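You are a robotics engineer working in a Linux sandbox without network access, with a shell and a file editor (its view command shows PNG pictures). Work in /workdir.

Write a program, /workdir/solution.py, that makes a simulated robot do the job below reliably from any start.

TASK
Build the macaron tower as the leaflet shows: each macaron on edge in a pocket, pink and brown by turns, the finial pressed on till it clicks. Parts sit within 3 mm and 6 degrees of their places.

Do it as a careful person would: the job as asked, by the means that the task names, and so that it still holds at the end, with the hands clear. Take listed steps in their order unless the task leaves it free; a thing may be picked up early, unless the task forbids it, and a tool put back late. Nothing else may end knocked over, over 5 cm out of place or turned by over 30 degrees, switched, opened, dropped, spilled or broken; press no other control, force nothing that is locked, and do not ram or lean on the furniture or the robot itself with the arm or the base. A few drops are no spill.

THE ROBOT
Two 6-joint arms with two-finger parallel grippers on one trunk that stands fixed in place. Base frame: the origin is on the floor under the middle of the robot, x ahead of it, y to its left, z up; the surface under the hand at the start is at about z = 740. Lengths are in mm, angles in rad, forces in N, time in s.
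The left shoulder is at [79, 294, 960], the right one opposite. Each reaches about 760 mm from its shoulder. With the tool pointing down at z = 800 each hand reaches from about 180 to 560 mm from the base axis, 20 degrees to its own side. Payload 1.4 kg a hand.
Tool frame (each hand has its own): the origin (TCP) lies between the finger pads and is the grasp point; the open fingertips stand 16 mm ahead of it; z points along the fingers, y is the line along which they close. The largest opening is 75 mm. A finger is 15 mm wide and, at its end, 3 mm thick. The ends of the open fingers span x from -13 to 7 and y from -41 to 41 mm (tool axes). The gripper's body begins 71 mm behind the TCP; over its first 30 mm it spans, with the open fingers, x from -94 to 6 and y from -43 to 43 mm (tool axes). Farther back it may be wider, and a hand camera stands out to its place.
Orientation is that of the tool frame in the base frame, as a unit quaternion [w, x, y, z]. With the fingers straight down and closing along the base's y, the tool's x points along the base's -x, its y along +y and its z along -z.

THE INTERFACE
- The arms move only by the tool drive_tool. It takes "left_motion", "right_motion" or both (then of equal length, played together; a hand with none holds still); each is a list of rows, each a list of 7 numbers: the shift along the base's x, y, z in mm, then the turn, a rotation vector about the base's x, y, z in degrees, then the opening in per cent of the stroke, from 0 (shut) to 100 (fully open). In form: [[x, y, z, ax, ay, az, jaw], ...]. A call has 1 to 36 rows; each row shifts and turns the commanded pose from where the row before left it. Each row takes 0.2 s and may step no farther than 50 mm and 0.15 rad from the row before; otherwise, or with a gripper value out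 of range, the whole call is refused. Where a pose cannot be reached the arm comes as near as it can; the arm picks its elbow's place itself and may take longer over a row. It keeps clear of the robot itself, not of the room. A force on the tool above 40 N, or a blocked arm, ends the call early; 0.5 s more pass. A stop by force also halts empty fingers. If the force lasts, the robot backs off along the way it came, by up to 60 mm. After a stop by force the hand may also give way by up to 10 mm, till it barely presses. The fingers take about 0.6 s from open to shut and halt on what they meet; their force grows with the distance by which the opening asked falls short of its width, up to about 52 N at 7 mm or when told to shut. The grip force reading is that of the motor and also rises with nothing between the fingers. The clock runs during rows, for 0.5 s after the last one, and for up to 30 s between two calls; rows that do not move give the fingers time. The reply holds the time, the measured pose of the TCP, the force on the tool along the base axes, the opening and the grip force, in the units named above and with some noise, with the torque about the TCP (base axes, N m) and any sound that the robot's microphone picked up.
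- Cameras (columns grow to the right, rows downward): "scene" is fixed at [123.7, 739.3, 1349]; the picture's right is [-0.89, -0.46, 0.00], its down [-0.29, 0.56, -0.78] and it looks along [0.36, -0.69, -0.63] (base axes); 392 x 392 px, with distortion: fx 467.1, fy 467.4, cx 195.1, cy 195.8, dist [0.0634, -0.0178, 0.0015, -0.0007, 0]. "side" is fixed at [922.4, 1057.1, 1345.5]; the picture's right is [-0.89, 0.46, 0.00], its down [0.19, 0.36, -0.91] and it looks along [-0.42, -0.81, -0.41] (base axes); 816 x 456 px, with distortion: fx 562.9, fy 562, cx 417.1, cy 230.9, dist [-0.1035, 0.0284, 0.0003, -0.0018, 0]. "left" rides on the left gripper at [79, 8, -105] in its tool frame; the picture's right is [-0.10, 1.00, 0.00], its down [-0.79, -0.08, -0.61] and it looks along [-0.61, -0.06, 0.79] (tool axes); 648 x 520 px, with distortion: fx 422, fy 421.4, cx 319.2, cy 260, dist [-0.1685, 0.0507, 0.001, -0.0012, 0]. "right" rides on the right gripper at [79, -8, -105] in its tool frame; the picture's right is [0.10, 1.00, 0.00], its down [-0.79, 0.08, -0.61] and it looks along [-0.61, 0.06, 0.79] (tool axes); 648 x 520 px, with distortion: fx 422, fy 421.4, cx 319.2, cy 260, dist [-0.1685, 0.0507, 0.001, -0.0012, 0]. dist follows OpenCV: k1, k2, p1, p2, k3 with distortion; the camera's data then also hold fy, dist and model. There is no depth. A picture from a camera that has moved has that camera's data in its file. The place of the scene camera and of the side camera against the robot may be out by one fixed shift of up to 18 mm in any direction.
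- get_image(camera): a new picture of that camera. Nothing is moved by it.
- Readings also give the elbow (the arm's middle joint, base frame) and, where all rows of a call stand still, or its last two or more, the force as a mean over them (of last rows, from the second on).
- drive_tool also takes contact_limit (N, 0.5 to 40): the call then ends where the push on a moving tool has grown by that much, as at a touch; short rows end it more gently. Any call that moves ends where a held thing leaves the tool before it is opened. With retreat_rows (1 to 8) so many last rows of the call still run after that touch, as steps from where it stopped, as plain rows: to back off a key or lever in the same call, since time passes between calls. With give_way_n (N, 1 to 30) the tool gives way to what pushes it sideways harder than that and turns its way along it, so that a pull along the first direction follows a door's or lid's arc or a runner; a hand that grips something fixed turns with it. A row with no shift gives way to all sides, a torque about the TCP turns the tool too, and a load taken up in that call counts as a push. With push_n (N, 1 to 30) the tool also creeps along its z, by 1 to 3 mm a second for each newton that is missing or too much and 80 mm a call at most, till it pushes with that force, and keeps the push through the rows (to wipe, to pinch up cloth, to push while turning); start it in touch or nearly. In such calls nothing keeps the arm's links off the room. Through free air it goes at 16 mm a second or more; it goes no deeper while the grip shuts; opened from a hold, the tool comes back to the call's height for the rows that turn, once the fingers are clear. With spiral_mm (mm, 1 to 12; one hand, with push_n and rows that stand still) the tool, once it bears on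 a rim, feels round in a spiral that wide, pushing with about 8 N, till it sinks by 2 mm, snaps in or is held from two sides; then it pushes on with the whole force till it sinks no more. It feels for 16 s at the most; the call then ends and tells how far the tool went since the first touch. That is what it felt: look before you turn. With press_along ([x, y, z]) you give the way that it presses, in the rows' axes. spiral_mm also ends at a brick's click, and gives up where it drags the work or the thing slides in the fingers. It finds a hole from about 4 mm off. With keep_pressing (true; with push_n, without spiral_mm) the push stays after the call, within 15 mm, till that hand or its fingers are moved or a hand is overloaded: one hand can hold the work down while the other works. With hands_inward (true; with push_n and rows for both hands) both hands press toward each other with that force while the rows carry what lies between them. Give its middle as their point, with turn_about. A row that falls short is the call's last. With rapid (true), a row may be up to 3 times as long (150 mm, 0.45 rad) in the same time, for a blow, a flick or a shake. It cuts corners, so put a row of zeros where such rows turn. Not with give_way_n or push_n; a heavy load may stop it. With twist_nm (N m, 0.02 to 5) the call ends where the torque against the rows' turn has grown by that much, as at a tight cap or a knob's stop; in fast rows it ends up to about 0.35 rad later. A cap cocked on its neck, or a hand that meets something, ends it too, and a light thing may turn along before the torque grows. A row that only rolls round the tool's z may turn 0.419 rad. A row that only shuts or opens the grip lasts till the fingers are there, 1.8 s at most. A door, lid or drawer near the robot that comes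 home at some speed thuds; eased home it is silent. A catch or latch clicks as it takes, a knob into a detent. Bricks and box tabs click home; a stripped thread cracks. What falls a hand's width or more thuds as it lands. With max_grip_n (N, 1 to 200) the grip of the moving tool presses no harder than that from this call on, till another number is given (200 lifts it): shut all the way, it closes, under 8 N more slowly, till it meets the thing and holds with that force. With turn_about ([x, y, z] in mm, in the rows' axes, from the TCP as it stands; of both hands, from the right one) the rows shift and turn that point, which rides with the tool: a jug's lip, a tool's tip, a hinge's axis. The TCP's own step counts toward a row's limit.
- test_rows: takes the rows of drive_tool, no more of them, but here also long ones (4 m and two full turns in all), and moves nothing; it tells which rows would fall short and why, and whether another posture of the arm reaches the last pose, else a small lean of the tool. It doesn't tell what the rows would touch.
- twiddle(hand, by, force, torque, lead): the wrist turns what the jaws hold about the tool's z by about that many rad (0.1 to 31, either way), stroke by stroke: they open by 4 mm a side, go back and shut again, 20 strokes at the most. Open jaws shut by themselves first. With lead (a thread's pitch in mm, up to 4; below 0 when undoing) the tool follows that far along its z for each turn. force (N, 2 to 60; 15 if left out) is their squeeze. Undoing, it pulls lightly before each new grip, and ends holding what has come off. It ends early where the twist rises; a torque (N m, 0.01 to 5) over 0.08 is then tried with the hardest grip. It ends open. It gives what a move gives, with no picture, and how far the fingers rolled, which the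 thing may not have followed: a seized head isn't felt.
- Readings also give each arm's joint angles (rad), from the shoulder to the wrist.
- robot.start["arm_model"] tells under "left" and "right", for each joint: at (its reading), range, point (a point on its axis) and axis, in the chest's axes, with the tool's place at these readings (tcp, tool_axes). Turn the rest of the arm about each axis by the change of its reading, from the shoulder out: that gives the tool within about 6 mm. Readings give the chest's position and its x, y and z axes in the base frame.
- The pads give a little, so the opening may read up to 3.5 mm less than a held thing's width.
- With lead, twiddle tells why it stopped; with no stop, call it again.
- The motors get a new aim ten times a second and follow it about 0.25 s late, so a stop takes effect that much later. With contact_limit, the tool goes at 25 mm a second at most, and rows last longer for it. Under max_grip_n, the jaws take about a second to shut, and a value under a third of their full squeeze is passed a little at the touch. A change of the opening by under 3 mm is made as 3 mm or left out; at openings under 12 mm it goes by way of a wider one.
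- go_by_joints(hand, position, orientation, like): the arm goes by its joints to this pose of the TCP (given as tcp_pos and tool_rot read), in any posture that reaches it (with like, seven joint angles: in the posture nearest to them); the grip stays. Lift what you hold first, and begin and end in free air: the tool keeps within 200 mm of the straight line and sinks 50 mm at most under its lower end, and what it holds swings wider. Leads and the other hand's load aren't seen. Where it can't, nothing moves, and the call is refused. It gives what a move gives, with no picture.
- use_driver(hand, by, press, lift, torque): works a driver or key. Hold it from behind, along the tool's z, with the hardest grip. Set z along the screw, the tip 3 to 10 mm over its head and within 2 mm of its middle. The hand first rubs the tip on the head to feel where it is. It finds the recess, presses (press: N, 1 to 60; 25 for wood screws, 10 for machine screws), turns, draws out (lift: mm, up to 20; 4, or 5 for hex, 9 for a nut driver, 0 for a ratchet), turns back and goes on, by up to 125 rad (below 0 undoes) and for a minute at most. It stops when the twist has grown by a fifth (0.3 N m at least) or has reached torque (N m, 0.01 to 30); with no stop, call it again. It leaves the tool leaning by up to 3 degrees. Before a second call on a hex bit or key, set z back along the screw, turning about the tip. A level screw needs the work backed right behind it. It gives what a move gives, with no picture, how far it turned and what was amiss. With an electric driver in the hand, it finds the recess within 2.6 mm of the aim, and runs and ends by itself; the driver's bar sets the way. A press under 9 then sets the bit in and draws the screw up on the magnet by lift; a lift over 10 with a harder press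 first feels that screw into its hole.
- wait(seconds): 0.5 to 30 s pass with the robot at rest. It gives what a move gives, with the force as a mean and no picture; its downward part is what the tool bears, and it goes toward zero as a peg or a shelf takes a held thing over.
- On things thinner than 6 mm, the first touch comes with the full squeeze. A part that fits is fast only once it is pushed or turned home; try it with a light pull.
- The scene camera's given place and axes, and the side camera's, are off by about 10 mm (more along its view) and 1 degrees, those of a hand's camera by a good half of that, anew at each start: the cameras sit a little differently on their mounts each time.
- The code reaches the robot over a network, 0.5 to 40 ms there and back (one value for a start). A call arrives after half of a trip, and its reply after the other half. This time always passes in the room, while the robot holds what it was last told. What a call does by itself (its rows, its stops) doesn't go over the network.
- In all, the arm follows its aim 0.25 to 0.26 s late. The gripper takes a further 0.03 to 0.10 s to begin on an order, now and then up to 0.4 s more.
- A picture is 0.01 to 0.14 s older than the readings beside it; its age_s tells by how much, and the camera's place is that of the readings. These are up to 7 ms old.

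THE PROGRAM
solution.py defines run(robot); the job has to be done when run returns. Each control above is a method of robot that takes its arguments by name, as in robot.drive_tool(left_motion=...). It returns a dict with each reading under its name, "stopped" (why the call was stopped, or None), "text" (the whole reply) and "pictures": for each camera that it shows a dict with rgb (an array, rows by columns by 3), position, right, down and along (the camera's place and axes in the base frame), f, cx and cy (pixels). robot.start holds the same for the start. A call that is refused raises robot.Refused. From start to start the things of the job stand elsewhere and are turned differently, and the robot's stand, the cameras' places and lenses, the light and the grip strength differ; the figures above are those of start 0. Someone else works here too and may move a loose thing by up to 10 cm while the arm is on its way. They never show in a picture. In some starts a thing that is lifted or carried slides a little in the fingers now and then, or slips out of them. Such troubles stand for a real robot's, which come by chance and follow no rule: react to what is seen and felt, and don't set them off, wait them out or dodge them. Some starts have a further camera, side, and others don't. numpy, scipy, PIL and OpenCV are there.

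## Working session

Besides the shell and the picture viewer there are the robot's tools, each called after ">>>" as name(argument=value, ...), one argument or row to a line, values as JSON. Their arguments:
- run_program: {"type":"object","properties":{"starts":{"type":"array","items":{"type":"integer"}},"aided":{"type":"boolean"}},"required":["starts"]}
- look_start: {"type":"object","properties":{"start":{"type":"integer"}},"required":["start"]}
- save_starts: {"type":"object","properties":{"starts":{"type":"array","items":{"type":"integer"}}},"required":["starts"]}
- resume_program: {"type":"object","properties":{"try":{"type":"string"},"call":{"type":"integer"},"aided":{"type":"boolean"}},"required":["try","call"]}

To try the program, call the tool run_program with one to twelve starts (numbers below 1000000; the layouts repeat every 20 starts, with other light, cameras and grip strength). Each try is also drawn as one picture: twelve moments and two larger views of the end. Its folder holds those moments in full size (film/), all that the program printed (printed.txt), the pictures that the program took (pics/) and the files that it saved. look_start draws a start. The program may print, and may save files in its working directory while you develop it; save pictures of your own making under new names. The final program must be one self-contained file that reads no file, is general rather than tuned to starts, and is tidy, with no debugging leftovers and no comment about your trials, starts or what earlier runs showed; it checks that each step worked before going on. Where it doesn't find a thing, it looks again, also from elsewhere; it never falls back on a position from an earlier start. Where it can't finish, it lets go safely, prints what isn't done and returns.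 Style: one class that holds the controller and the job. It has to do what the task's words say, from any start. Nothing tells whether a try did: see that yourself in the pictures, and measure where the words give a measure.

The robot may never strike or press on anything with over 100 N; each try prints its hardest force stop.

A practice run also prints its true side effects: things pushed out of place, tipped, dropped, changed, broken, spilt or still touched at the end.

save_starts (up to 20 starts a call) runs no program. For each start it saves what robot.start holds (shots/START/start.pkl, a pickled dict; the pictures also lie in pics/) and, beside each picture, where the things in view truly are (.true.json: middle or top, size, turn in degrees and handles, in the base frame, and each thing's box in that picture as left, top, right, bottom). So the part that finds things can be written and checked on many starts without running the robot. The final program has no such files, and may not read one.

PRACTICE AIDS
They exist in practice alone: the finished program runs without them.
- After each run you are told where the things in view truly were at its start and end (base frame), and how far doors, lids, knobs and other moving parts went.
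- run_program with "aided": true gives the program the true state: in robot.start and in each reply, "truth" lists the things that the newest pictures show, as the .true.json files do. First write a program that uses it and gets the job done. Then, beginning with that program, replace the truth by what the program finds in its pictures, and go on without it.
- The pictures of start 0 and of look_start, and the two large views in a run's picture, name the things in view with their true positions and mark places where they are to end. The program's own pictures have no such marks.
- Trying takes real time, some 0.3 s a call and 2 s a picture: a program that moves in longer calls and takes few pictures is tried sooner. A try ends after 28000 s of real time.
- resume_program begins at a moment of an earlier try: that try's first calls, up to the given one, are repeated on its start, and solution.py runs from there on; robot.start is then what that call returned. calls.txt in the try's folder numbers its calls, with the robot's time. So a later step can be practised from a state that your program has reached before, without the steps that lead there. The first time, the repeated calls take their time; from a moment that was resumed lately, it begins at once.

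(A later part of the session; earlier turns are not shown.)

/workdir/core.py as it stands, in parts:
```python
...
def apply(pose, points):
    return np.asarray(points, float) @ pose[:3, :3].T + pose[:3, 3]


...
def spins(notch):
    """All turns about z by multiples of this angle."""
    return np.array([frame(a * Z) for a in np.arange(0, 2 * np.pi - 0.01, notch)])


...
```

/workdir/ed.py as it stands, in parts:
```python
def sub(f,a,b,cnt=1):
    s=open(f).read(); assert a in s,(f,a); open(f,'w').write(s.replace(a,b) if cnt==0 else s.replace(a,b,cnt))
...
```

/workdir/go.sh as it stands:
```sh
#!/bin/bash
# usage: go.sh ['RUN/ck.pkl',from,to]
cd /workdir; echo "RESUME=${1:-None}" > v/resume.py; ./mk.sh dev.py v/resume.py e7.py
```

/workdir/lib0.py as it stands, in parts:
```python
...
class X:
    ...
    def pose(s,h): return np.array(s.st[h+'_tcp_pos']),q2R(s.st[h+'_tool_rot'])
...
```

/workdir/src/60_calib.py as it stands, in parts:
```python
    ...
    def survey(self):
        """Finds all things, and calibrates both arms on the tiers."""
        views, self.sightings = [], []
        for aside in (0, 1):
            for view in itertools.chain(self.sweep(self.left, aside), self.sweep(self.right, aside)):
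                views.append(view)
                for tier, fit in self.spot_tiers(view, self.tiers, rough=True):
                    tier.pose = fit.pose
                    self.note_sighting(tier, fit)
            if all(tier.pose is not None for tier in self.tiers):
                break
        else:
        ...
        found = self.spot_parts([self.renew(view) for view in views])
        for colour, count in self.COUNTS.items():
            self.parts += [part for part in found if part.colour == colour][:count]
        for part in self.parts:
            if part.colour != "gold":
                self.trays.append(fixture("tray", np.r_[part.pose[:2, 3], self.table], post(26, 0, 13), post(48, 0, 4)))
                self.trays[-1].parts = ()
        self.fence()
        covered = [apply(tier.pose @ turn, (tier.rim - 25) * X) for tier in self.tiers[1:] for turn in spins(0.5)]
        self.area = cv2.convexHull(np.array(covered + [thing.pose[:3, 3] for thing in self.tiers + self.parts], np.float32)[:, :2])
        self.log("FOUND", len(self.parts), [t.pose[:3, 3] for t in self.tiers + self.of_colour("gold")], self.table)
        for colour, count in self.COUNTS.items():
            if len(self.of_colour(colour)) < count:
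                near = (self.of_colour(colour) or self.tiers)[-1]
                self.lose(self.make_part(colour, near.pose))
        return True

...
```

>>> run_program(
  starts=[0,1,3,4,7,9,10,15],
)

```text
start 0: the program ran to its end; ended at 109 s after 49 calls; force stops 0; side effects: none; picture: runs/023_start0/film.png
truly, at the start (base frame, mm): large tier middle [477.0, 40.0, 785.0], turned -105.0 degrees; pink macaron middle [314.0, 231.0, 765.0], turned -102.0 degrees; brown macaron middle [369.0, 219.0, 765.0], turned -102.0 degrees; pink macaron middle [328.0, 295.0, 765.0], turned -102.0 degrees; brown macaron middle [383.0, 283.0, 765.0], turned -102.0 degrees; pink macaron middle [342.0, 360.0, 765.0], turned -102.0 degrees; brown macaron middle [397.0, 348.0, 765.0], turned -102.0 degrees; pink macaron middle [356.0, 424.0, 765.0], turned -102.0 degrees; brown macaron middle [410.0, 413.0, 765.0], turned -102.0 degrees; medium tier middle [599.0, 363.0, 774.0], turned 167.0 degrees; green macaron middle [356.0, -264.0, 765.0], turned -91.0 degrees; green macaron middle [358.0, -198.0, 765.0], turned -91.0 degrees; green macaron middle [360.0, -132.0, 765.0], turned -91.0 degrees; green macaron middle [300.0, -263.0, 765.0], turned -91.0 degrees; green macaron middle [302.0, -197.0, 765.0], turned -91.0 degrees; green macaron middle [304.0, -131.0, 765.0], turned -91.0 degrees
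truly, at the end (base frame, mm): large tier middle [477.0, 40.0, 785.0], turned -105.0 degrees; pink macaron middle [314.0, 231.0, 765.0], turned -102.0 degrees; brown macaron middle [369.0, 219.0, 765.0], turned -102.0 degrees; pink macaron middle [328.0, 295.0, 765.0], turned -102.0 degrees; brown macaron middle [383.0, 283.0, 765.0], turned -102.0 degrees; pink macaron middle [342.0, 360.0, 765.0], turned -102.0 degrees; brown macaron middle [397.0, 348.0, 765.0], turned -102.0 degrees; pink macaron middle [356.0, 424.0, 765.0], turned -102.0 degrees; brown macaron middle [410.0, 413.0, 765.0], turned -102.0 degrees; medium tier middle [599.0, 363.0, 774.0], turned 167.0 degrees; green macaron middle [356.0, -264.0, 765.0], turned -91.0 degrees; green macaron middle [358.0, -198.0, 765.0], turned -91.0 degrees; green macaron middle [360.0, -132.0, 765.0], turned -91.0 degrees; green macaron middle [300.0, -263.0, 765.0], turned -91.0 degrees; green macaron middle [302.0, -197.0, 765.0], turned -91.0 degrees; green macaron middle [304.0, -131.0, 765.0], turned -91.0 degrees
EXC

start 1: the program ran to its end; ended at 108 s after 45 calls; force stops 0; side effects: none; picture: runs/023_start1/film.png
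truly, at the start (base frame, mm): large tier middle [448.0, -108.0, 785.0], turned 87.0 degrees; pink macaron middle [366.0, 91.0, 765.0], turned -91.0 degrees; brown macaron middle [422.0, 90.0, 765.0], turned -91.0 degrees; pink macaron middle [366.0, 157.0, 765.0], turned -91.0 degrees; brown macaron middle [422.0, 156.0, 765.0], turned -91.0 degrees; pink macaron middle [367.0, 223.0, 765.0], turned -91.0 degrees; brown macaron middle [423.0, 222.0, 765.0], turned -91.0 degrees; pink macaron middle [367.0, 289.0, 765.0], turned -91.0 degrees; brown macaron middle [423.0, 288.0, 765.0], turned -91.0 degrees; medium tier middle [557.0, 109.0, 774.0], turned 170.0 degrees; green macaron middle [421.0, -442.0, 765.0], turned -84.0 degrees; green macaron middle [414.0, -377.0, 765.0], turned -84.0 degrees; green macaron middle [407.0, -311.0, 765.0], turned -84.0 degrees; green macaron middle [365.0, -448.0, 765.0], turned -84.0 degrees; green macaron middle [358.0, -383.0, 765.0], turned -84.0 degrees; green macaron middle [351.0, -317.0, 765.0], turned -84.0 degrees
truly, at the end (base frame, mm): large tier middle [448.0, -108.0, 785.0], turned 87.0 degrees; pink macaron middle [366.0, 91.0, 765.0], turned -91.0 degrees; brown macaron middle [422.0, 90.0, 765.0], turned -91.0 degrees; pink macaron middle [366.0, 157.0, 765.0], turned -91.0 degrees; brown macaron middle [422.0, 156.0, 765.0], turned -91.0 degrees; pink macaron middle [367.0, 223.0, 765.0], turned -91.0 degrees; brown macaron middle [423.0, 222.0, 765.0], turned -91.0 degrees; pink macaron middle [367.0, 289.0, 765.0], turned -91.0 degrees; brown macaron middle [423.0, 288.0, 765.0], turned -91.0 degrees; medium tier middle [557.0, 109.0, 774.0], turned 170.0 degrees; green macaron middle [421.0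, -442.0, 765.0], turned -84.0 degrees; green macaron middle [414.0, -377.0, 765.0], turned -84.0 degrees; green macaron middle [407.0, -311.0, 765.0], turned -84.0 degrees; green macaron middle [365.0, -448.0, 765.0], turned -84.0 degrees; green macaron middle [358.0, -383.0, 765.0], turned -84.0 degrees; green macaron middle [351.0, -317.0, 765.0], turned -84.0 degrees
EXC

start 3: the program ran to its end; ended at 107 s after 49 calls; force stops 0; side effects: none; picture: runs/023_start3/film.png
truly, at the start (base frame, mm): large tier middle [452.0, 101.0, 785.0], turned -75.0 degrees; pink macaron middle [348.0, 285.0, 765.0], turned -91.0 degrees; brown macaron middle [404.0, 284.0, 765.0], turned -91.0 degrees; pink macaron middle [348.0, 351.0, 765.0], turned -91.0 degrees; brown macaron middle [404.0, 350.0, 765.0], turned -91.0 degrees; pink macaron middle [349.0, 417.0, 765.0], turned -91.0 degrees; brown macaron middle [405.0, 416.0, 765.0], turned -91.0 degrees; pink macaron middle [350.0, 483.0, 765.0], turned -91.0 degrees; brown macaron middle [406.0, 482.0, 765.0], turned -91.0 degrees; medium tier middle [543.0, 345.0, 774.0], turned -95.0 degrees; green macaron middle [418.0, -205.0, 765.0], turned -89.0 degrees; green macaron middle [417.0, -139.0, 765.0], turned -89.0 degrees; green macaron middle [415.0, -73.0, 765.0], turned -89.0 degrees; green macaron middle [362.0, -207.0, 765.0], turned -89.0 degrees; green macaron middle [361.0, -141.0, 765.0], turned -89.0 degrees; green macaron middle [359.0, -75.0, 765.0], turned -89.0 degrees
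truly, at the end (base frame, mm): large tier middle [452.0, 101.0, 785.0], turned -75.0 degrees; pink macaron middle [348.0, 285.0, 765.0], turned -91.0 degrees; brown macaron middle [404.0, 284.0, 765.0], turned -91.0 degrees; pink macaron middle [348.0, 351.0, 765.0], turned -91.0 degrees; brown macaron middle [404.0, 350.0, 765.0], turned -91.0 degrees; pink macaron middle [349.0, 417.0, 765.0], turned -91.0 degrees; brown macaron middle [405.0, 416.0, 765.0], turned -91.0 degrees; pink macaron middle [350.0, 483.0, 765.0], turned -91.0 degrees; brown macaron middle [406.0, 482.0, 765.0], turned -91.0 degrees; medium tier middle [543.0, 345.0, 774.0], turned -95.0 degrees; green macaron middle [418.0, -205.0, 765.0], turned -89.0 degrees; green macaron middle [417.0, -139.0, 765.0], turned -89.0 degrees; green macaron middle [415.0, -73.0, 765.0], turned -89.0 degrees; green macaron middle [362.0, -207.0, 765.0], turned -89.0 degrees; green macaron middle [361.0, -141.0, 765.0], turned -89.0 degrees; green macaron middle [359.0, -75.0, 765.0], turned -89.0 degrees
EXC

start 4: the program ran to its end; ended at 107 s after 49 calls; force stops 0; side effects: none; picture: runs/023_start4/film.png
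truly, at the start (base frame, mm): large tier middle [574.0, -47.0, 785.0], turned 95.0 degrees; pink macaron middle [344.0, 102.0, 765.0], turned -93.0 degrees; brown macaron middle [400.0, 99.0, 765.0], turned -93.0 degrees; pink macaron middle [347.0, 168.0, 765.0], turned -93.0 degrees; brown macaron middle [403.0, 165.0, 765.0], turned -93.0 degrees; pink macaron middle [350.0, 234.0, 765.0], turned -93.0 degrees; brown macaron middle [406.0, 231.0, 765.0], turned -93.0 degrees; pink macaron middle [354.0, 300.0, 765.0], turned -93.0 degrees; brown macaron middle [410.0, 297.0, 765.0], turned -93.0 degrees; medium tier middle [613.0, 217.0, 774.0], turned 176.0 degrees; green macaron middle [424.0, -395.0, 765.0], turned -92.0 degrees; green macaron middle [426.0, -329.0, 765.0], turned -92.0 degrees; green macaron middle [428.0, -263.0, 765.0], turned -92.0 degrees; green macaron middle [368.0, -393.0, 765.0], turned -92.0 degrees; green macaron middle [370.0, -327.0, 765.0], turned -92.0 degrees; green macaron middle [372.0, -261.0, 765.0], turned -92.0 degrees
truly, at the end (base frame, mm): large tier middle [574.0, -47.0, 785.0], turned 95.0 degrees; pink macaron middle [344.0, 102.0, 765.0], turned -93.0 degrees; brown macaron middle [400.0, 99.0, 765.0], turned -93.0 degrees; pink macaron middle [347.0, 168.0, 765.0], turned -93.0 degrees; brown macaron middle [403.0, 165.0, 765.0], turned -93.0 degrees; pink macaron middle [350.0, 234.0, 765.0], turned -93.0 degrees; brown macaron middle [406.0, 231.0, 765.0], turned -93.0 degrees; pink macaron middle [354.0, 300.0, 765.0], turned -93.0 degrees; brown macaron middle [410.0, 297.0, 765.0], turned -93.0 degrees; medium tier middle [613.0, 217.0, 774.0], turned 176.0 degrees; green macaron middle [424.0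, -395.0, 765.0], turned -92.0 degrees; green macaron middle [426.0, -329.0, 765.0], turned -92.0 degrees; green macaron middle [428.0, -263.0, 765.0], turned -92.0 degrees; green macaron middle [368.0, -393.0, 765.0], turned -92.0 degrees; green macaron middle [370.0, -327.0, 765.0], turned -92.0 degrees; green macaron middle [372.0, -261.0, 765.0], turned -92.0 degrees
EXC

start 7: the program ran to its end; ended at 110 s after 49 calls; force stops 0; side effects: none; picture: runs/023_start7/film.png
truly, at the start (base frame, mm): large tier middle [451.0, 8.0, 785.0], turned 87.0 degrees; pink macaron middle [326.0, 172.0, 765.0], turned -82.0 degrees; brown macaron middle [381.0, 179.0, 765.0], turned -82.0 degrees; pink macaron middle [317.0, 237.0, 765.0], turned -82.0 degrees; brown macaron middle [373.0, 245.0, 765.0], turned -82.0 degrees; pink macaron middle [308.0, 302.0, 765.0], turned -82.0 degrees; brown macaron middle [364.0, 310.0, 765.0], turned -82.0 degrees; pink macaron middle [299.0, 368.0, 765.0], turned -82.0 degrees; brown macaron middle [355.0, 375.0, 765.0], turned -82.0 degrees; medium tier middle [533.0, 308.0, 774.0], turned 85.0 degrees; green macaron middle [354.0, -282.0, 765.0], turned -87.0 degrees; green macaron middle [351.0, -216.0, 765.0], turned -87.0 degrees; green macaron middle [347.0, -150.0, 765.0], turned -87.0 degrees; green macaron middle [298.0, -284.0, 765.0], turned -87.0 degrees; green macaron middle [295.0, -219.0, 765.0], turned -87.0 degrees; green macaron middle [291.0, -153.0, 765.0], turned -87.0 degrees
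truly, at the end (base frame, mm): large tier middle [451.0, 8.0, 785.0], turned 87.0 degrees; pink macaron middle [326.0, 172.0, 765.0], turned -82.0 degrees; brown macaron middle [381.0, 179.0, 765.0], turned -82.0 degrees; pink macaron middle [317.0, 237.0, 765.0], turned -82.0 degrees; brown macaron middle [373.0, 245.0, 765.0], turned -82.0 degrees; pink macaron middle [308.0, 302.0, 765.0], turned -82.0 degrees; brown macaron middle [364.0, 310.0, 765.0], turned -82.0 degrees; pink macaron middle [299.0, 368.0, 765.0], turned -82.0 degrees; brown macaron middle [355.0, 375.0, 765.0], turned -82.0 degrees; medium tier middle [533.0, 308.0, 774.0], turned 85.0 degrees; green macaron middle [354.0, -282.0, 765.0], turned -87.0 degrees; green macaron middle [351.0, -216.0, 765.0], turned -87.0 degrees; green macaron middle [347.0, -150.0, 765.0], turned -87.0 degrees; green macaron middle [298.0, -284.0, 765.0], turned -87.0 degrees; green macaron middle [295.0, -219.0, 765.0], turned -87.0 degrees; green macaron middle [291.0, -153.0, 765.0], turned -87.0 degrees
EXC

start 9: the program ran to its end; ended at 106 s after 49 calls; force stops 0; side effects: none; picture: runs/023_start9/film.png
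truly, at the start (base frame, mm): large tier middle [428.0, 13.0, 785.0], turned 89.0 degrees; pink macaron middle [381.0, 186.0, 765.0], turned -88.0 degrees; brown macaron middle [437.0, 188.0, 765.0], turned -88.0 degrees; pink macaron middle [379.0, 252.0, 765.0], turned -88.0 degrees; brown macaron middle [435.0, 254.0, 765.0], turned -88.0 degrees; pink macaron middle [377.0, 318.0, 765.0], turned -88.0 degrees; brown macaron middle [433.0, 320.0, 765.0], turned -88.0 degrees; pink macaron middle [375.0, 384.0, 765.0], turned -88.0 degrees; brown macaron middle [431.0, 386.0, 765.0], turned -88.0 degrees; medium tier middle [605.0, 289.0, 774.0], turned -102.0 degrees; green macaron middle [419.0, -313.0, 765.0], turned -84.0 degrees; green macaron middle [412.0, -247.0, 765.0], turned -84.0 degrees; green macaron middle [406.0, -182.0, 765.0], turned -84.0 degrees; green macaron middle [363.0, -319.0, 765.0], turned -84.0 degrees; green macaron middle [356.0, -253.0, 765.0], turned -84.0 degrees; green macaron middle [350.0, -187.0, 765.0], turned -84.0 degrees
truly, at the end (base frame, mm): large tier middle [428.0, 13.0, 785.0], turned 89.0 degrees; pink macaron middle [381.0, 186.0, 765.0], turned -88.0 degrees; brown macaron middle [437.0, 188.0, 765.0], turned -88.0 degrees; pink macaron middle [379.0, 252.0, 765.0], turned -88.0 degrees; brown macaron middle [435.0, 254.0, 765.0], turned -88.0 degrees; pink macaron middle [377.0, 318.0, 765.0], turned -88.0 degrees; brown macaron middle [433.0, 320.0, 765.0], turned -88.0 degrees; pink macaron middle [375.0, 384.0, 765.0], turned -88.0 degrees; brown macaron middle [431.0, 386.0, 765.0], turned -88.0 degrees; medium tier middle [605.0, 289.0, 774.0], turned -102.0 degrees; green macaron middle [419.0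, -313.0, 765.0], turned -84.0 degrees; green macaron middle [412.0, -247.0, 765.0], turned -84.0 degrees; green macaron middle [406.0, -182.0, 765.0], turned -84.0 degrees; green macaron middle [363.0, -319.0, 765.0], turned -84.0 degrees; green macaron middle [356.0, -253.0, 765.0], turned -84.0 degrees; green macaron middle [350.0, -187.0, 765.0], turned -84.0 degrees
EXC

start 10: the program ran to its end; ended at 136 s after 56 calls; force stops 0; side effects: none; picture: runs/023_start10/film.png
truly, at the start (base frame, mm): large tier middle [474.0, -101.0, 785.0], turned 17.0 degrees; pink macaron middle [327.0, 89.0, 765.0], turned -88.0 degrees; brown macaron middle [383.0, 91.0, 765.0], turned -88.0 degrees; pink macaron middle [324.0, 155.0, 765.0], turned -88.0 degrees; brown macaron middle [380.0, 157.0, 765.0], turned -88.0 degrees; pink macaron middle [322.0, 221.0, 765.0], turned -88.0 degrees; brown macaron middle [378.0, 223.0, 765.0], turned -88.0 degrees; pink macaron middle [319.0, 287.0, 765.0], turned -88.0 degrees; brown macaron middle [375.0, 289.0, 765.0], turned -88.0 degrees; medium tier middle [548.0, 190.0, 774.0], turned 27.0 degrees; green macaron middle [353.0, -440.0, 765.0], turned -100.0 degrees; green macaron middle [365.0, -375.0, 765.0], turned -100.0 degrees; green macaron middle [377.0, -310.0, 765.0], turned -100.0 degrees; green macaron middle [298.0, -430.0, 765.0], turned -100.0 degrees; green macaron middle [310.0, -365.0, 765.0], turned -100.0 degrees; green macaron middle [322.0, -300.0, 765.0], turned -100.0 degrees
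truly, at the end (base frame, mm): large tier middle [474.0, -101.0, 785.0], turned 17.0 degrees; pink macaron middle [327.0, 89.0, 765.0], turned -88.0 degrees; brown macaron middle [383.0, 91.0, 765.0], turned -88.0 degrees; pink macaron middle [324.0, 155.0, 765.0], turned -88.0 degrees; brown macaron middle [380.0, 157.0, 765.0], turned -88.0 degrees; pink macaron middle [322.0, 221.0, 765.0], turned -88.0 degrees; brown macaron middle [378.0, 223.0, 765.0], turned -88.0 degrees; pink macaron middle [319.0, 287.0, 765.0], turned -88.0 degrees; brown macaron middle [375.0, 289.0, 765.0], turned -88.0 degrees; medium tier middle [548.0, 190.0, 774.0], turned 27.0 degrees; green macaron middle [353.0, -440.0, 765.0], turned -100.0 degrees; green macaron middle [365.0, -375.0, 765.0], turned -100.0 degrees; green macaron middle [377.0, -310.0, 765.0], turned -100.0 degrees; green macaron middle [298.0, -430.0, 765.0], turned -100.0 degrees; green macaron middle [310.0, -365.0, 765.0], turned -100.0 degrees; green macaron middle [322.0, -300.0, 765.0], turned -100.0 degrees
EXC

start 15: the program ran to its end; ended at 108 s after 49 calls; force stops 0; side effects: none; picture: runs/023_start15/film.png
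truly, at the start (base frame, mm): large tier middle [454.0, 60.0, 785.0], turned -91.0 degrees; pink macaron middle [324.0, 210.0, 765.0], turned -88.0 degrees; brown macaron middle [379.0, 212.0, 765.0], turned -88.0 degrees; pink macaron middle [321.0, 276.0, 765.0], turned -88.0 degrees; brown macaron middle [377.0, 278.0, 765.0], turned -88.0 degrees; pink macaron middle [319.0, 342.0, 765.0], turned -88.0 degrees; brown macaron middle [375.0, 344.0, 765.0], turned -88.0 degrees; pink macaron middle [317.0, 408.0, 765.0], turned -88.0 degrees; brown macaron middle [373.0, 410.0, 765.0], turned -88.0 degrees; medium tier middle [554.0, 286.0, 774.0], turned -107.0 degrees; green macaron middle [357.0, -263.0, 765.0], turned -89.0 degrees; green macaron middle [356.0, -197.0, 765.0], turned -89.0 degrees; green macaron middle [355.0, -131.0, 765.0], turned -89.0 degrees; green macaron middle [301.0, -264.0, 765.0], turned -89.0 degrees; green macaron middle [300.0, -198.0, 765.0], turned -89.0 degrees; green macaron middle [299.0, -132.0, 765.0], turned -89.0 degrees
truly, at the end (base frame, mm): large tier middle [454.0, 60.0, 785.0], turned -91.0 degrees; pink macaron middle [324.0, 210.0, 765.0], turned -88.0 degrees; brown macaron middle [379.0, 212.0, 765.0], turned -88.0 degrees; pink macaron middle [321.0, 276.0, 765.0], turned -88.0 degrees; brown macaron middle [377.0, 278.0, 765.0], turned -88.0 degrees; pink macaron middle [319.0, 342.0, 765.0], turned -88.0 degrees; brown macaron middle [375.0, 344.0, 765.0], turned -88.0 degrees; pink macaron middle [317.0, 408.0, 765.0], turned -88.0 degrees; brown macaron middle [373.0, 410.0, 765.0], turned -88.0 degrees; medium tier middle [554.0, 286.0, 774.0], turned -107.0 degrees; green macaron middle [357.0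, -263.0, 765.0], turned -89.0 degrees; green macaron middle [356.0, -197.0, 765.0], turned -89.0 degrees; green macaron middle [355.0, -131.0, 765.0], turned -89.0 degrees; green macaron middle [301.0, -264.0, 765.0], turned -89.0 degrees; green macaron middle [300.0, -198.0, 765.0], turned -89.0 degrees; green macaron middle [299.0, -132.0, 765.0], turned -89.0 degrees
EXC
```

```bash
cd /workdir && tail -15 runs/023_start0/log.txt; cat replay.py
```

```text
[49 p22 109s] left medium tier 120 1.00 [ 0.82  4.52  3.73  0.02 -0.01 -0.01]
[49 p22 109s] cal [2.38 2.12 3.77 1.41 2.2  2.02 3.37 3.37 2.36 4.82 2.21 1.98 3.33 3.8  3.86 2.86 1.82 1.47 2.14 1.62 1.53]
[49 p22 109s] Traceback (most recent call last):
  File "solution.py", line 1469, in run
    b.insist(*step[1:])
    ~~~~~~~~^^^^^^^^^^^
  File "solution.py", line 1384, in insist
    if step(*arguments):
       ~~~~^^^^^^^^^^^^
  File "solution.py", line 967, in survey
    self.area = cv2.convexHull(np.array(covered + [thing.pose[:3, 3] for thing in self.tiers + self.parts], np.float32)[:, :2])
                ~~~~~~~~~~~~~~^^^^^^^^^^^^^^^^^^^^^^^^^^^^^^^^^^^^^^^^^^^^^^^^^^^^^^^^^^^^^^^^^^^^^^^^^^^^^^^^^^^^^^^^^^^^^^^^^
cv2.error: OpenCV(4.12.0) /io/opencv/modules/imgproc/src/convhull.cpp:143: error: (-215:Assertion failed) total >= 0 && (depth == CV_32F || depth == CV_32S) in function 'convexHull'


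import pickle,sys,os,cv2,importlib.util
class End(BaseException): pass
class Fake:
    class Refused(Exception): pass
    def __init__(s,run):
        s.start,s.calls,_=pickle.load(open(f'/workdir/runs/{run}/rec.pkl','rb')); s.i=0
    def __getattr__(s,n):
        def call(**k):
            if s.i>=len(s.calls) or s.calls[s.i][0]!=n or (n=='get_image' and s.calls[s.i][1]!=k): print('replay ends at',s.i,'of',len(s.calls)); raise End()
            r=dict(s.calls[s.i][2]); s.i+=1
            r['pictures']={c:dict(p,rgb=cv2.imdecode(p['png'],1)) for c,p in r['pictures'].items()}
            return r
        return call
os.makedirs('/tmp/rp',exist_ok=True); os.chdir('/tmp/rp'); sys.path.insert(0,'/workdir'); import solution
try: solution.run(Fake(sys.argv[1]))
except End: pass
```

```bash
cd /workdir && cat ed.py && python3 - <<'E'
from ed import *
sub('src/60_calib.py','''        covered = [apply(tier.pose @ turn, (tier.rim - 25) * X) for tier in self.tiers[1:] for turn in spins(0.5)]
        self.area = cv2.convexHull(np.array(covered + [thing.pose[:3, 3] for thing in self.tiers + self.parts], np.float32)[:, :2])
''','''        covered = [apply(tier.pose @ turn, (tier.rim - 25) * X)[:2] for tier in self.tiers[1:] for turn in spins(0.5)]
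        self.area = cv2.convexHull(np.float32(covered + [thing.pose[:2, 3] for thing in self.tiers + self.parts]))
''')
sub('src/60_calib.py','''        views, self.sightings = [], []
''','''        views, self.sightings, self.parts, self.trays = [], [], [], []
''')
E
./go.sh && time python3 replay.py 023_start0 && tail -5 /tmp/rp/log.txt
```

```text
def sub(f,a,b,cnt=1):
    s=open(f).read(); assert a in s,(f,a); open(f,'w').write(s.replace(a,b) if cnt==0 else s.replace(a,b,cnt))
def cut(f,a,b,new):
    s=open(f).read(); i=s.index(a); j=s.index(b,i) if b else len(s); open(f,'w').write(s[:i]+new+s[j:])
replay ends at 49 of 49
[49 p22 109s] left medium tier 120 1.00 [ 0.82  4.52  3.73  0.02 -0.01 -0.01]
[49 p22 109s] cal [2.38 2.12 3.77 1.41 2.2  2.02 3.37 3.37 2.36 4.82 2.21 1.98 3.33 3.8  3.86 2.86 1.81 1.47 2.14 1.62 1.53]
[49 p22 109s] FOUND 18 [array([474.59,  48.32, 767.05]), array([590.06, 376.88, 745.05]), array([ 651.04, -236.11,  745.05]), array([ 382.69, -340.18,  751.91])] 741.05
[49 p22 109s] DONE survey [474.59  48.32 767.05]
[49 p22 109s] WAY left large tier [474.59  48.32 767.05] 0.42 22.00 [ 0.64  0.94  1.14  1.03  1.54 -1.7 ] [ 0.85  0.65  1.65  0.8   1.54 -1.5 ] False False
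real	0m27.571s
user	0m28.518s
sys	0m0.489s
```

>>> run_program(
  starts=[0,1,3,4,7,9,10,15],
)

```text
start 0: the program ran to its end; ended at 1576 s after 789 calls; force stops 0; side effects: none; picture: runs/024_start0/film.png
truly, at the start (base frame, mm): large tier middle [477.0, 40.0, 785.0], turned -105.0 degrees; pink macaron middle [314.0, 231.0, 765.0], turned -102.0 degrees; brown macaron middle [369.0, 219.0, 765.0], turned -102.0 degrees; pink macaron middle [328.0, 295.0, 765.0], turned -102.0 degrees; brown macaron middle [383.0, 283.0, 765.0], turned -102.0 degrees; pink macaron middle [342.0, 360.0, 765.0], turned -102.0 degrees; brown macaron middle [397.0, 348.0, 765.0], turned -102.0 degrees; pink macaron middle [356.0, 424.0, 765.0], turned -102.0 degrees; brown macaron middle [410.0, 413.0, 765.0], turned -102.0 degrees; medium tier middle [599.0, 363.0, 774.0], turned 167.0 degrees; green macaron middle [356.0, -264.0, 765.0], turned -91.0 degrees; green macaron middle [358.0, -198.0, 765.0], turned -91.0 degrees; green macaron middle [360.0, -132.0, 765.0], turned -91.0 degrees; green macaron middle [300.0, -263.0, 765.0], turned -91.0 degrees; green macaron middle [302.0, -197.0, 765.0], turned -91.0 degrees; green macaron middle [304.0, -131.0, 765.0], turned -91.0 degrees
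truly, at the end (base frame, mm): large tier middle [391.0, 33.0, 785.0], turned -109.0 degrees; pink macaron middle [323.0, 0.0, 787.0], turned -64.0 degrees; brown macaron middle [367.0, -38.0, 787.0], turned -19.0 degrees; pink macaron middle [358.0, 101.0, 787.0], turned -154.0 degrees; brown macaron middle [320.0, 59.0, 787.0], turned 71.0 degrees; pink macaron middle [460.0, 66.0, 787.0], turned 116.0 degrees; brown macaron middle [462.0, 7.0, 787.0], turned -109.0 degrees; pink macaron middle [426.0, -33.0, 787.0], turned 26.0 degrees; brown macaron middle [416.0, 106.0, 787.0], turned 161.0 degrees; medium tier middle [392.0, 33.0, 852.0], turned 142.0 degrees; green macaron middle [359.0, -11.0, 843.0], turned 142.0 degrees; green macaron middle [414.0, -18.0, 843.0], turned -158.0 degrees; green macaron middle [426.0, 78.0, 843.0], turned -38.0 degrees; green macaron middle [337.0, 43.0, 843.0], turned -98.0 degrees; green macaron middle [369.0, 84.0, 843.0], turned -158.0 degrees; green macaron middle [447.0, 26.0, 843.0], turned -98.0 degrees
BUILT

start 1: the program ran to its end; ended at 1063 s after 601 calls; force stops 0; side effects: none; picture: runs/024_start1/film.png
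truly, at the start (base frame, mm): large tier middle [448.0, -108.0, 785.0], turned 87.0 degrees; pink macaron middle [366.0, 91.0, 765.0], turned -91.0 degrees; brown macaron middle [422.0, 90.0, 765.0], turned -91.0 degrees; pink macaron middle [366.0, 157.0, 765.0], turned -91.0 degrees; brown macaron middle [422.0, 156.0, 765.0], turned -91.0 degrees; pink macaron middle [367.0, 223.0, 765.0], turned -91.0 degrees; brown macaron middle [423.0, 222.0, 765.0], turned -91.0 degrees; pink macaron middle [367.0, 289.0, 765.0], turned -91.0 degrees; brown macaron middle [423.0, 288.0, 765.0], turned -91.0 degrees; medium tier middle [557.0, 109.0, 774.0], turned 170.0 degrees; green macaron middle [421.0, -442.0, 765.0], turned -84.0 degrees; green macaron middle [414.0, -377.0, 765.0], turned -84.0 degrees; green macaron middle [407.0, -311.0, 765.0], turned -84.0 degrees; green macaron middle [365.0, -448.0, 765.0], turned -84.0 degrees; green macaron middle [358.0, -383.0, 765.0], turned -84.0 degrees; green macaron middle [351.0, -317.0, 765.0], turned -84.0 degrees
truly, at the end (base frame, mm): large tier middle [412.0, -77.0, 785.0], turned 93.0 degrees; pink macaron middle [489.0, -73.0, 787.0], turned 93.0 degrees; brown macaron middle [471.0, -126.0, 787.0], turned -132.0 degrees; pink macaron middle [417.0, -153.0, 787.0], turned -177.0 degrees; brown macaron middle [362.0, -132.0, 787.0], turned -41.0 degrees; pink macaron middle [336.0, -83.0, 787.0], turned -86.0 degrees; brown macaron middle [358.0, -25.0, 787.0], turned -132.0 degrees; pink macaron middle [410.0, 0.0, 787.0], turned -177.0 degrees; brown macaron middle [461.0, -18.0, 787.0], turned 138.0 degrees; medium tier middle [412.0, -76.0, 852.0], turned 122.0 degrees; green macaron middle [416.0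, -132.0, 843.0], turned -178.0 degrees; green macaron middle [459.0, -47.0, 843.0], turned 122.0 degrees; green macaron middle [365.0, -108.0, 843.0], turned 122.0 degrees; green macaron middle [361.0, -52.0, 843.0], turned -118.0 degrees; green macaron middle [412.0, -20.0, 843.0], turned 2.0 degrees; green macaron middle [463.0, -101.0, 843.0], turned 62.0 degrees
BUILT

start 3: the program ran to its end; ended at 980 s after 572 calls; force stops 0; side effects: none; picture: runs/024_start3/film.png
truly, at the start (base frame, mm): large tier middle [452.0, 101.0, 785.0], turned -75.0 degrees; pink macaron middle [348.0, 285.0, 765.0], turned -91.0 degrees; brown macaron middle [404.0, 284.0, 765.0], turned -91.0 degrees; pink macaron middle [348.0, 351.0, 765.0], turned -91.0 degrees; brown macaron middle [404.0, 350.0, 765.0], turned -91.0 degrees; pink macaron middle [349.0, 417.0, 765.0], turned -91.0 degrees; brown macaron middle [405.0, 416.0, 765.0], turned -91.0 degrees; pink macaron middle [350.0, 483.0, 765.0], turned -91.0 degrees; brown macaron middle [406.0, 482.0, 765.0], turned -91.0 degrees; medium tier middle [543.0, 345.0, 774.0], turned -95.0 degrees; green macaron middle [418.0, -205.0, 765.0], turned -89.0 degrees; green macaron middle [417.0, -139.0, 765.0], turned -89.0 degrees; green macaron middle [415.0, -73.0, 765.0], turned -89.0 degrees; green macaron middle [362.0, -207.0, 765.0], turned -89.0 degrees; green macaron middle [361.0, -141.0, 765.0], turned -89.0 degrees; green macaron middle [359.0, -75.0, 765.0], turned -89.0 degrees
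truly, at the end (base frame, mm): large tier middle [429.0, 93.0, 785.0], turned -80.0 degrees; pink macaron middle [355.0, 81.0, 787.0], turned 100.0 degrees; brown macaron middle [367.0, 136.0, 787.0], turned -125.0 degrees; pink macaron middle [444.0, 20.0, 787.0], turned -170.0 degrees; brown macaron middle [474.0, 154.0, 787.0], turned 145.0 degrees; pink macaron middle [505.0, 105.0, 787.0], turned -80.0 degrees; brown macaron middle [493.0, 51.0, 787.0], turned 52.0 degrees; pink macaron middle [416.0, 167.0, 787.0], turned -170.0 degrees; brown macaron middle [385.0, 32.0, 787.0], turned 145.0 degrees; medium tier middle [429.0, 93.0, 852.0], turned -171.0 degrees; green macaron middle [436.0, 37.0, 843.0], turned -171.0 degrees; green macaron middle [385.0, 57.0, 843.0], turned 129.0 degrees; green macaron middle [474.0, 127.0, 843.0], turned -51.0 degrees; green macaron middle [376.0, 113.0, 843.0], turned -111.0 degrees; green macaron middle [419.0, 148.0, 843.0], turned 9.0 degrees; green macaron middle [481.0, 71.0, 843.0], turned 69.0 degrees
BUILT

start 4: the program ran to its end; ended at 1203 s after 645 calls; force stops 0; side effects: none; picture: runs/024_start4/film.png
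truly, at the start (base frame, mm): large tier middle [574.0, -47.0, 785.0], turned 95.0 degrees; pink macaron middle [344.0, 102.0, 765.0], turned -93.0 degrees; brown macaron middle [400.0, 99.0, 765.0], turned -93.0 degrees; pink macaron middle [347.0, 168.0, 765.0], turned -93.0 degrees; brown macaron middle [403.0, 165.0, 765.0], turned -93.0 degrees; pink macaron middle [350.0, 234.0, 765.0], turned -93.0 degrees; brown macaron middle [406.0, 231.0, 765.0], turned -93.0 degrees; pink macaron middle [354.0, 300.0, 765.0], turned -93.0 degrees; brown macaron middle [410.0, 297.0, 765.0], turned -93.0 degrees; medium tier middle [613.0, 217.0, 774.0], turned 176.0 degrees; green macaron middle [424.0, -395.0, 765.0], turned -92.0 degrees; green macaron middle [426.0, -329.0, 765.0], turned -92.0 degrees; green macaron middle [428.0, -263.0, 765.0], turned -92.0 degrees; green macaron middle [368.0, -393.0, 765.0], turned -92.0 degrees; green macaron middle [370.0, -327.0, 765.0], turned -92.0 degrees; green macaron middle [372.0, -261.0, 765.0], turned -92.0 degrees
truly, at the end (base frame, mm): large tier middle [413.0, -66.0, 785.0], turned 96.0 degrees; pink macaron middle [470.0, -115.0, 787.0], turned -129.0 degrees; brown macaron middle [407.0, 9.0, 787.0], turned 8.0 degrees; pink macaron middle [364.0, -125.0, 787.0], turned -39.0 degrees; brown macaron middle [487.0, -59.0, 787.0], turned -84.0 degrees; pink macaron middle [458.0, -7.0, 787.0], turned -40.0 degrees; brown macaron middle [422.0, -141.0, 787.0], turned -174.0 degrees; pink macaron middle [355.0, -17.0, 787.0], turned 51.0 degrees; brown macaron middle [337.0, -71.0, 787.0], turned 96.0 degrees; medium tier middle [413.0, -66.0, 852.0], turned 138.0 degrees; green macaron middle [357.0,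 -56.0, 843.0], turned -102.0 degrees; green macaron middle [396.0, -13.0, 843.0], turned 18.0 degrees; green macaron middle [432.0, -119.0, 843.0], turned -162.0 degrees; green macaron middle [377.0, -108.0, 843.0], turned 138.0 degrees; green macaron middle [451.0, -27.0, 843.0], turned 138.0 degrees; green macaron middle [467.0, -76.0, 843.0], turned -102.0 degrees
BUILT

start 7: the program ran to its end; ended at 83 s after 38 calls; force stops 0; side effects: none; picture: runs/024_start7/film.png
truly, at the start (base frame, mm): large tier middle [451.0, 8.0, 785.0], turned 87.0 degrees; pink macaron middle [326.0, 172.0, 765.0], turned -82.0 degrees; brown macaron middle [381.0, 179.0, 765.0], turned -82.0 degrees; pink macaron middle [317.0, 237.0, 765.0], turned -82.0 degrees; brown macaron middle [373.0, 245.0, 765.0], turned -82.0 degrees; pink macaron middle [308.0, 302.0, 765.0], turned -82.0 degrees; brown macaron middle [364.0, 310.0, 765.0], turned -82.0 degrees; pink macaron middle [299.0, 368.0, 765.0], turned -82.0 degrees; brown macaron middle [355.0, 375.0, 765.0], turned -82.0 degrees; medium tier middle [533.0, 308.0, 774.0], turned 85.0 degrees; green macaron middle [354.0, -282.0, 765.0], turned -87.0 degrees; green macaron middle [351.0, -216.0, 765.0], turned -87.0 degrees; green macaron middle [347.0, -150.0, 765.0], turned -87.0 degrees; green macaron middle [298.0, -284.0, 765.0], turned -87.0 degrees; green macaron middle [295.0, -219.0, 765.0], turned -87.0 degrees; green macaron middle [291.0, -153.0, 765.0], turned -87.0 degrees
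truly, at the end (base frame, mm): large tier middle [451.0, 8.0, 785.0], turned 87.0 degrees; pink macaron middle [326.0, 172.0, 765.0], turned -82.0 degrees; brown macaron middle [381.0, 179.0, 765.0], turned -82.0 degrees; pink macaron middle [317.0, 237.0, 765.0], turned -82.0 degrees; brown macaron middle [373.0, 245.0, 765.0], turned -82.0 degrees; pink macaron middle [308.0, 302.0, 765.0], turned -82.0 degrees; brown macaron middle [364.0, 310.0, 765.0], turned -82.0 degrees; pink macaron middle [299.0, 368.0, 765.0], turned -82.0 degrees; brown macaron middle [355.0, 375.0, 765.0], turned -82.0 degrees; medium tier middle [533.0, 308.0, 774.0], turned 85.0 degrees; green macaron middle [354.0, -282.0, 765.0], turned -87.0 degrees; green macaron middle [351.0, -216.0, 765.0], turned -87.0 degrees; green macaron middle [347.0, -150.0, 765.0], turned -87.0 degrees; green macaron middle [298.0, -284.0, 765.0], turned -87.0 degrees; green macaron middle [295.0, -219.0, 765.0], turned -87.0 degrees; green macaron middle [291.0, -153.0, 765.0], turned -87.0 degrees
EXC

start 9: the program ran to its end; ended at 911 s after 535 calls; force stops 0; side effects: none; picture: runs/024_start9/film.png
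truly, at the start (base frame, mm): large tier middle [428.0, 13.0, 785.0], turned 89.0 degrees; pink macaron middle [381.0, 186.0, 765.0], turned -88.0 degrees; brown macaron middle [437.0, 188.0, 765.0], turned -88.0 degrees; pink macaron middle [379.0, 252.0, 765.0], turned -88.0 degrees; brown macaron middle [435.0, 254.0, 765.0], turned -88.0 degrees; pink macaron middle [377.0, 318.0, 765.0], turned -88.0 degrees; brown macaron middle [433.0, 320.0, 765.0], turned -88.0 degrees; pink macaron middle [375.0, 384.0, 765.0], turned -88.0 degrees; brown macaron middle [431.0, 386.0, 765.0], turned -88.0 degrees; medium tier middle [605.0, 289.0, 774.0], turned -102.0 degrees; green macaron middle [419.0, -313.0, 765.0], turned -84.0 degrees; green macaron middle [412.0, -247.0, 765.0], turned -84.0 degrees; green macaron middle [406.0, -182.0, 765.0], turned -84.0 degrees; green macaron middle [363.0, -319.0, 765.0], turned -84.0 degrees; green macaron middle [356.0, -253.0, 765.0], turned -84.0 degrees; green macaron middle [350.0, -187.0, 765.0], turned -84.0 degrees
truly, at the end (base frame, mm): large tier middle [418.0, -7.0, 785.0], turned 88.0 degrees; pink macaron middle [414.0, -83.0, 787.0], turned -3.0 degrees; brown macaron middle [472.0, 46.0, 787.0], turned -47.0 degrees; pink macaron middle [493.0, -9.0, 787.0], turned 88.0 degrees; brown macaron middle [363.0, -60.0, 787.0], turned -47.0 degrees; pink macaron middle [420.0, 69.0, 787.0], turned 178.0 degrees; brown macaron middle [469.0, -63.0, 787.0], turned -140.0 degrees; pink macaron middle [342.0, -5.0, 787.0], turned 88.0 degrees; brown macaron middle [366.0, 50.0, 787.0], turned -137.0 degrees; medium tier middle [418.0, -7.0, 852.0], turned 87.0 degrees; green macaron middle [362.0, -2.0,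 843.0], turned -93.0 degrees; green macaron middle [443.0, -57.0, 843.0], turned -153.0 degrees; green macaron middle [473.0, -10.0, 843.0], turned -93.0 degrees; green macaron middle [389.0, -56.0, 843.0], turned 147.0 degrees; green macaron middle [391.0, 43.0, 843.0], turned -153.0 degrees; green macaron middle [446.0, 42.0, 843.0], turned -33.0 degrees
BUILT

start 10: the program ran to its end; ended at 133 s after 56 calls; force stops 0; side effects: none; picture: runs/024_start10/film.png
truly, at the start (base frame, mm): large tier middle [474.0, -101.0, 785.0], turned 17.0 degrees; pink macaron middle [327.0, 89.0, 765.0], turned -88.0 degrees; brown macaron middle [383.0, 91.0, 765.0], turned -88.0 degrees; pink macaron middle [324.0, 155.0, 765.0], turned -88.0 degrees; brown macaron middle [380.0, 157.0, 765.0], turned -88.0 degrees; pink macaron middle [322.0, 221.0, 765.0], turned -88.0 degrees; brown macaron middle [378.0, 223.0, 765.0], turned -88.0 degrees; pink macaron middle [319.0, 287.0, 765.0], turned -88.0 degrees; brown macaron middle [375.0, 289.0, 765.0], turned -88.0 degrees; medium tier middle [548.0, 190.0, 774.0], turned 27.0 degrees; green macaron middle [353.0, -440.0, 765.0], turned -100.0 degrees; green macaron middle [365.0, -375.0, 765.0], turned -100.0 degrees; green macaron middle [377.0, -310.0, 765.0], turned -100.0 degrees; green macaron middle [298.0, -430.0, 765.0], turned -100.0 degrees; green macaron middle [310.0, -365.0, 765.0], turned -100.0 degrees; green macaron middle [322.0, -300.0, 765.0], turned -100.0 degrees
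truly, at the end (base frame, mm): large tier middle [474.0, -101.0, 785.0], turned 17.0 degrees; pink macaron middle [327.0, 89.0, 765.0], turned -88.0 degrees; brown macaron middle [383.0, 91.0, 765.0], turned -88.0 degrees; pink macaron middle [324.0, 155.0, 765.0], turned -88.0 degrees; brown macaron middle [380.0, 157.0, 765.0], turned -88.0 degrees; pink macaron middle [322.0, 221.0, 765.0], turned -88.0 degrees; brown macaron middle [378.0, 223.0, 765.0], turned -88.0 degrees; pink macaron middle [319.0, 287.0, 765.0], turned -88.0 degrees; brown macaron middle [375.0, 289.0, 765.0], turned -88.0 degrees; medium tier middle [548.0, 190.0, 774.0], turned 27.0 degrees; green macaron middle [353.0, -440.0, 765.0], turned -100.0 degrees; green macaron middle [365.0, -375.0, 765.0], turned -100.0 degrees; green macaron middle [377.0, -310.0, 765.0], turned -100.0 degrees; green macaron middle [298.0, -430.0, 765.0], turned -100.0 degrees; green macaron middle [310.0, -365.0, 765.0], turned -100.0 degrees; green macaron middle [322.0, -300.0, 765.0], turned -100.0 degrees
EXC

start 15: the program ran to its end; ended at 999 s after 577 calls; force stops 0; side effects: none; picture: runs/024_start15/film.png
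truly, at the start (base frame, mm): large tier middle [454.0, 60.0, 785.0], turned -91.0 degrees; pink macaron middle [324.0, 210.0, 765.0], turned -88.0 degrees; brown macaron middle [379.0, 212.0, 765.0], turned -88.0 degrees; pink macaron middle [321.0, 276.0, 765.0], turned -88.0 degrees; brown macaron middle [377.0, 278.0, 765.0], turned -88.0 degrees; pink macaron middle [319.0, 342.0, 765.0], turned -88.0 degrees; brown macaron middle [375.0, 344.0, 765.0], turned -88.0 degrees; pink macaron middle [317.0, 408.0, 765.0], turned -88.0 degrees; brown macaron middle [373.0, 410.0, 765.0], turned -88.0 degrees; medium tier middle [554.0, 286.0, 774.0], turned -107.0 degrees; green macaron middle [357.0, -263.0, 765.0], turned -89.0 degrees; green macaron middle [356.0, -197.0, 765.0], turned -89.0 degrees; green macaron middle [355.0, -131.0, 765.0], turned -89.0 degrees; green macaron middle [301.0, -264.0, 765.0], turned -89.0 degrees; green macaron middle [300.0, -198.0, 765.0], turned -89.0 degrees; green macaron middle [299.0, -132.0, 765.0], turned -89.0 degrees
truly, at the end (base frame, mm): large tier middle [372.0, 44.0, 785.0], turned -105.0 degrees; pink macaron middle [351.0, -29.0, 787.0], turned -15.0 degrees; brown macaron middle [411.0, -22.0, 787.0], turned -150.0 degrees; pink macaron middle [393.0, 117.0, 787.0], turned -15.0 degrees; brown macaron middle [334.0, 111.0, 787.0], turned 31.0 degrees; pink macaron middle [299.0, 64.0, 787.0], turned 74.0 degrees; brown macaron middle [306.0, 6.0, 787.0], turned 120.0 degrees; pink macaron middle [443.0, 22.0, 787.0], turned -105.0 degrees; brown macaron middle [438.0, 83.0, 787.0], turned 120.0 degrees; medium tier middle [371.0, 44.0, 852.0], turned 102.0 degrees; green macaron middle [333.0, 85.0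, 843.0], turned -138.0 degrees; green macaron middle [388.0, 98.0, 843.0], turned -18.0 degrees; green macaron middle [354.0, -8.0, 843.0], turned 162.0 degrees; green macaron middle [407.0, 2.0, 843.0], turned -138.0 degrees; green macaron middle [316.0, 34.0, 843.0], turned -79.0 degrees; green macaron middle [427.0, 57.0, 843.0], turned -78.0 degrees
BUILT
```

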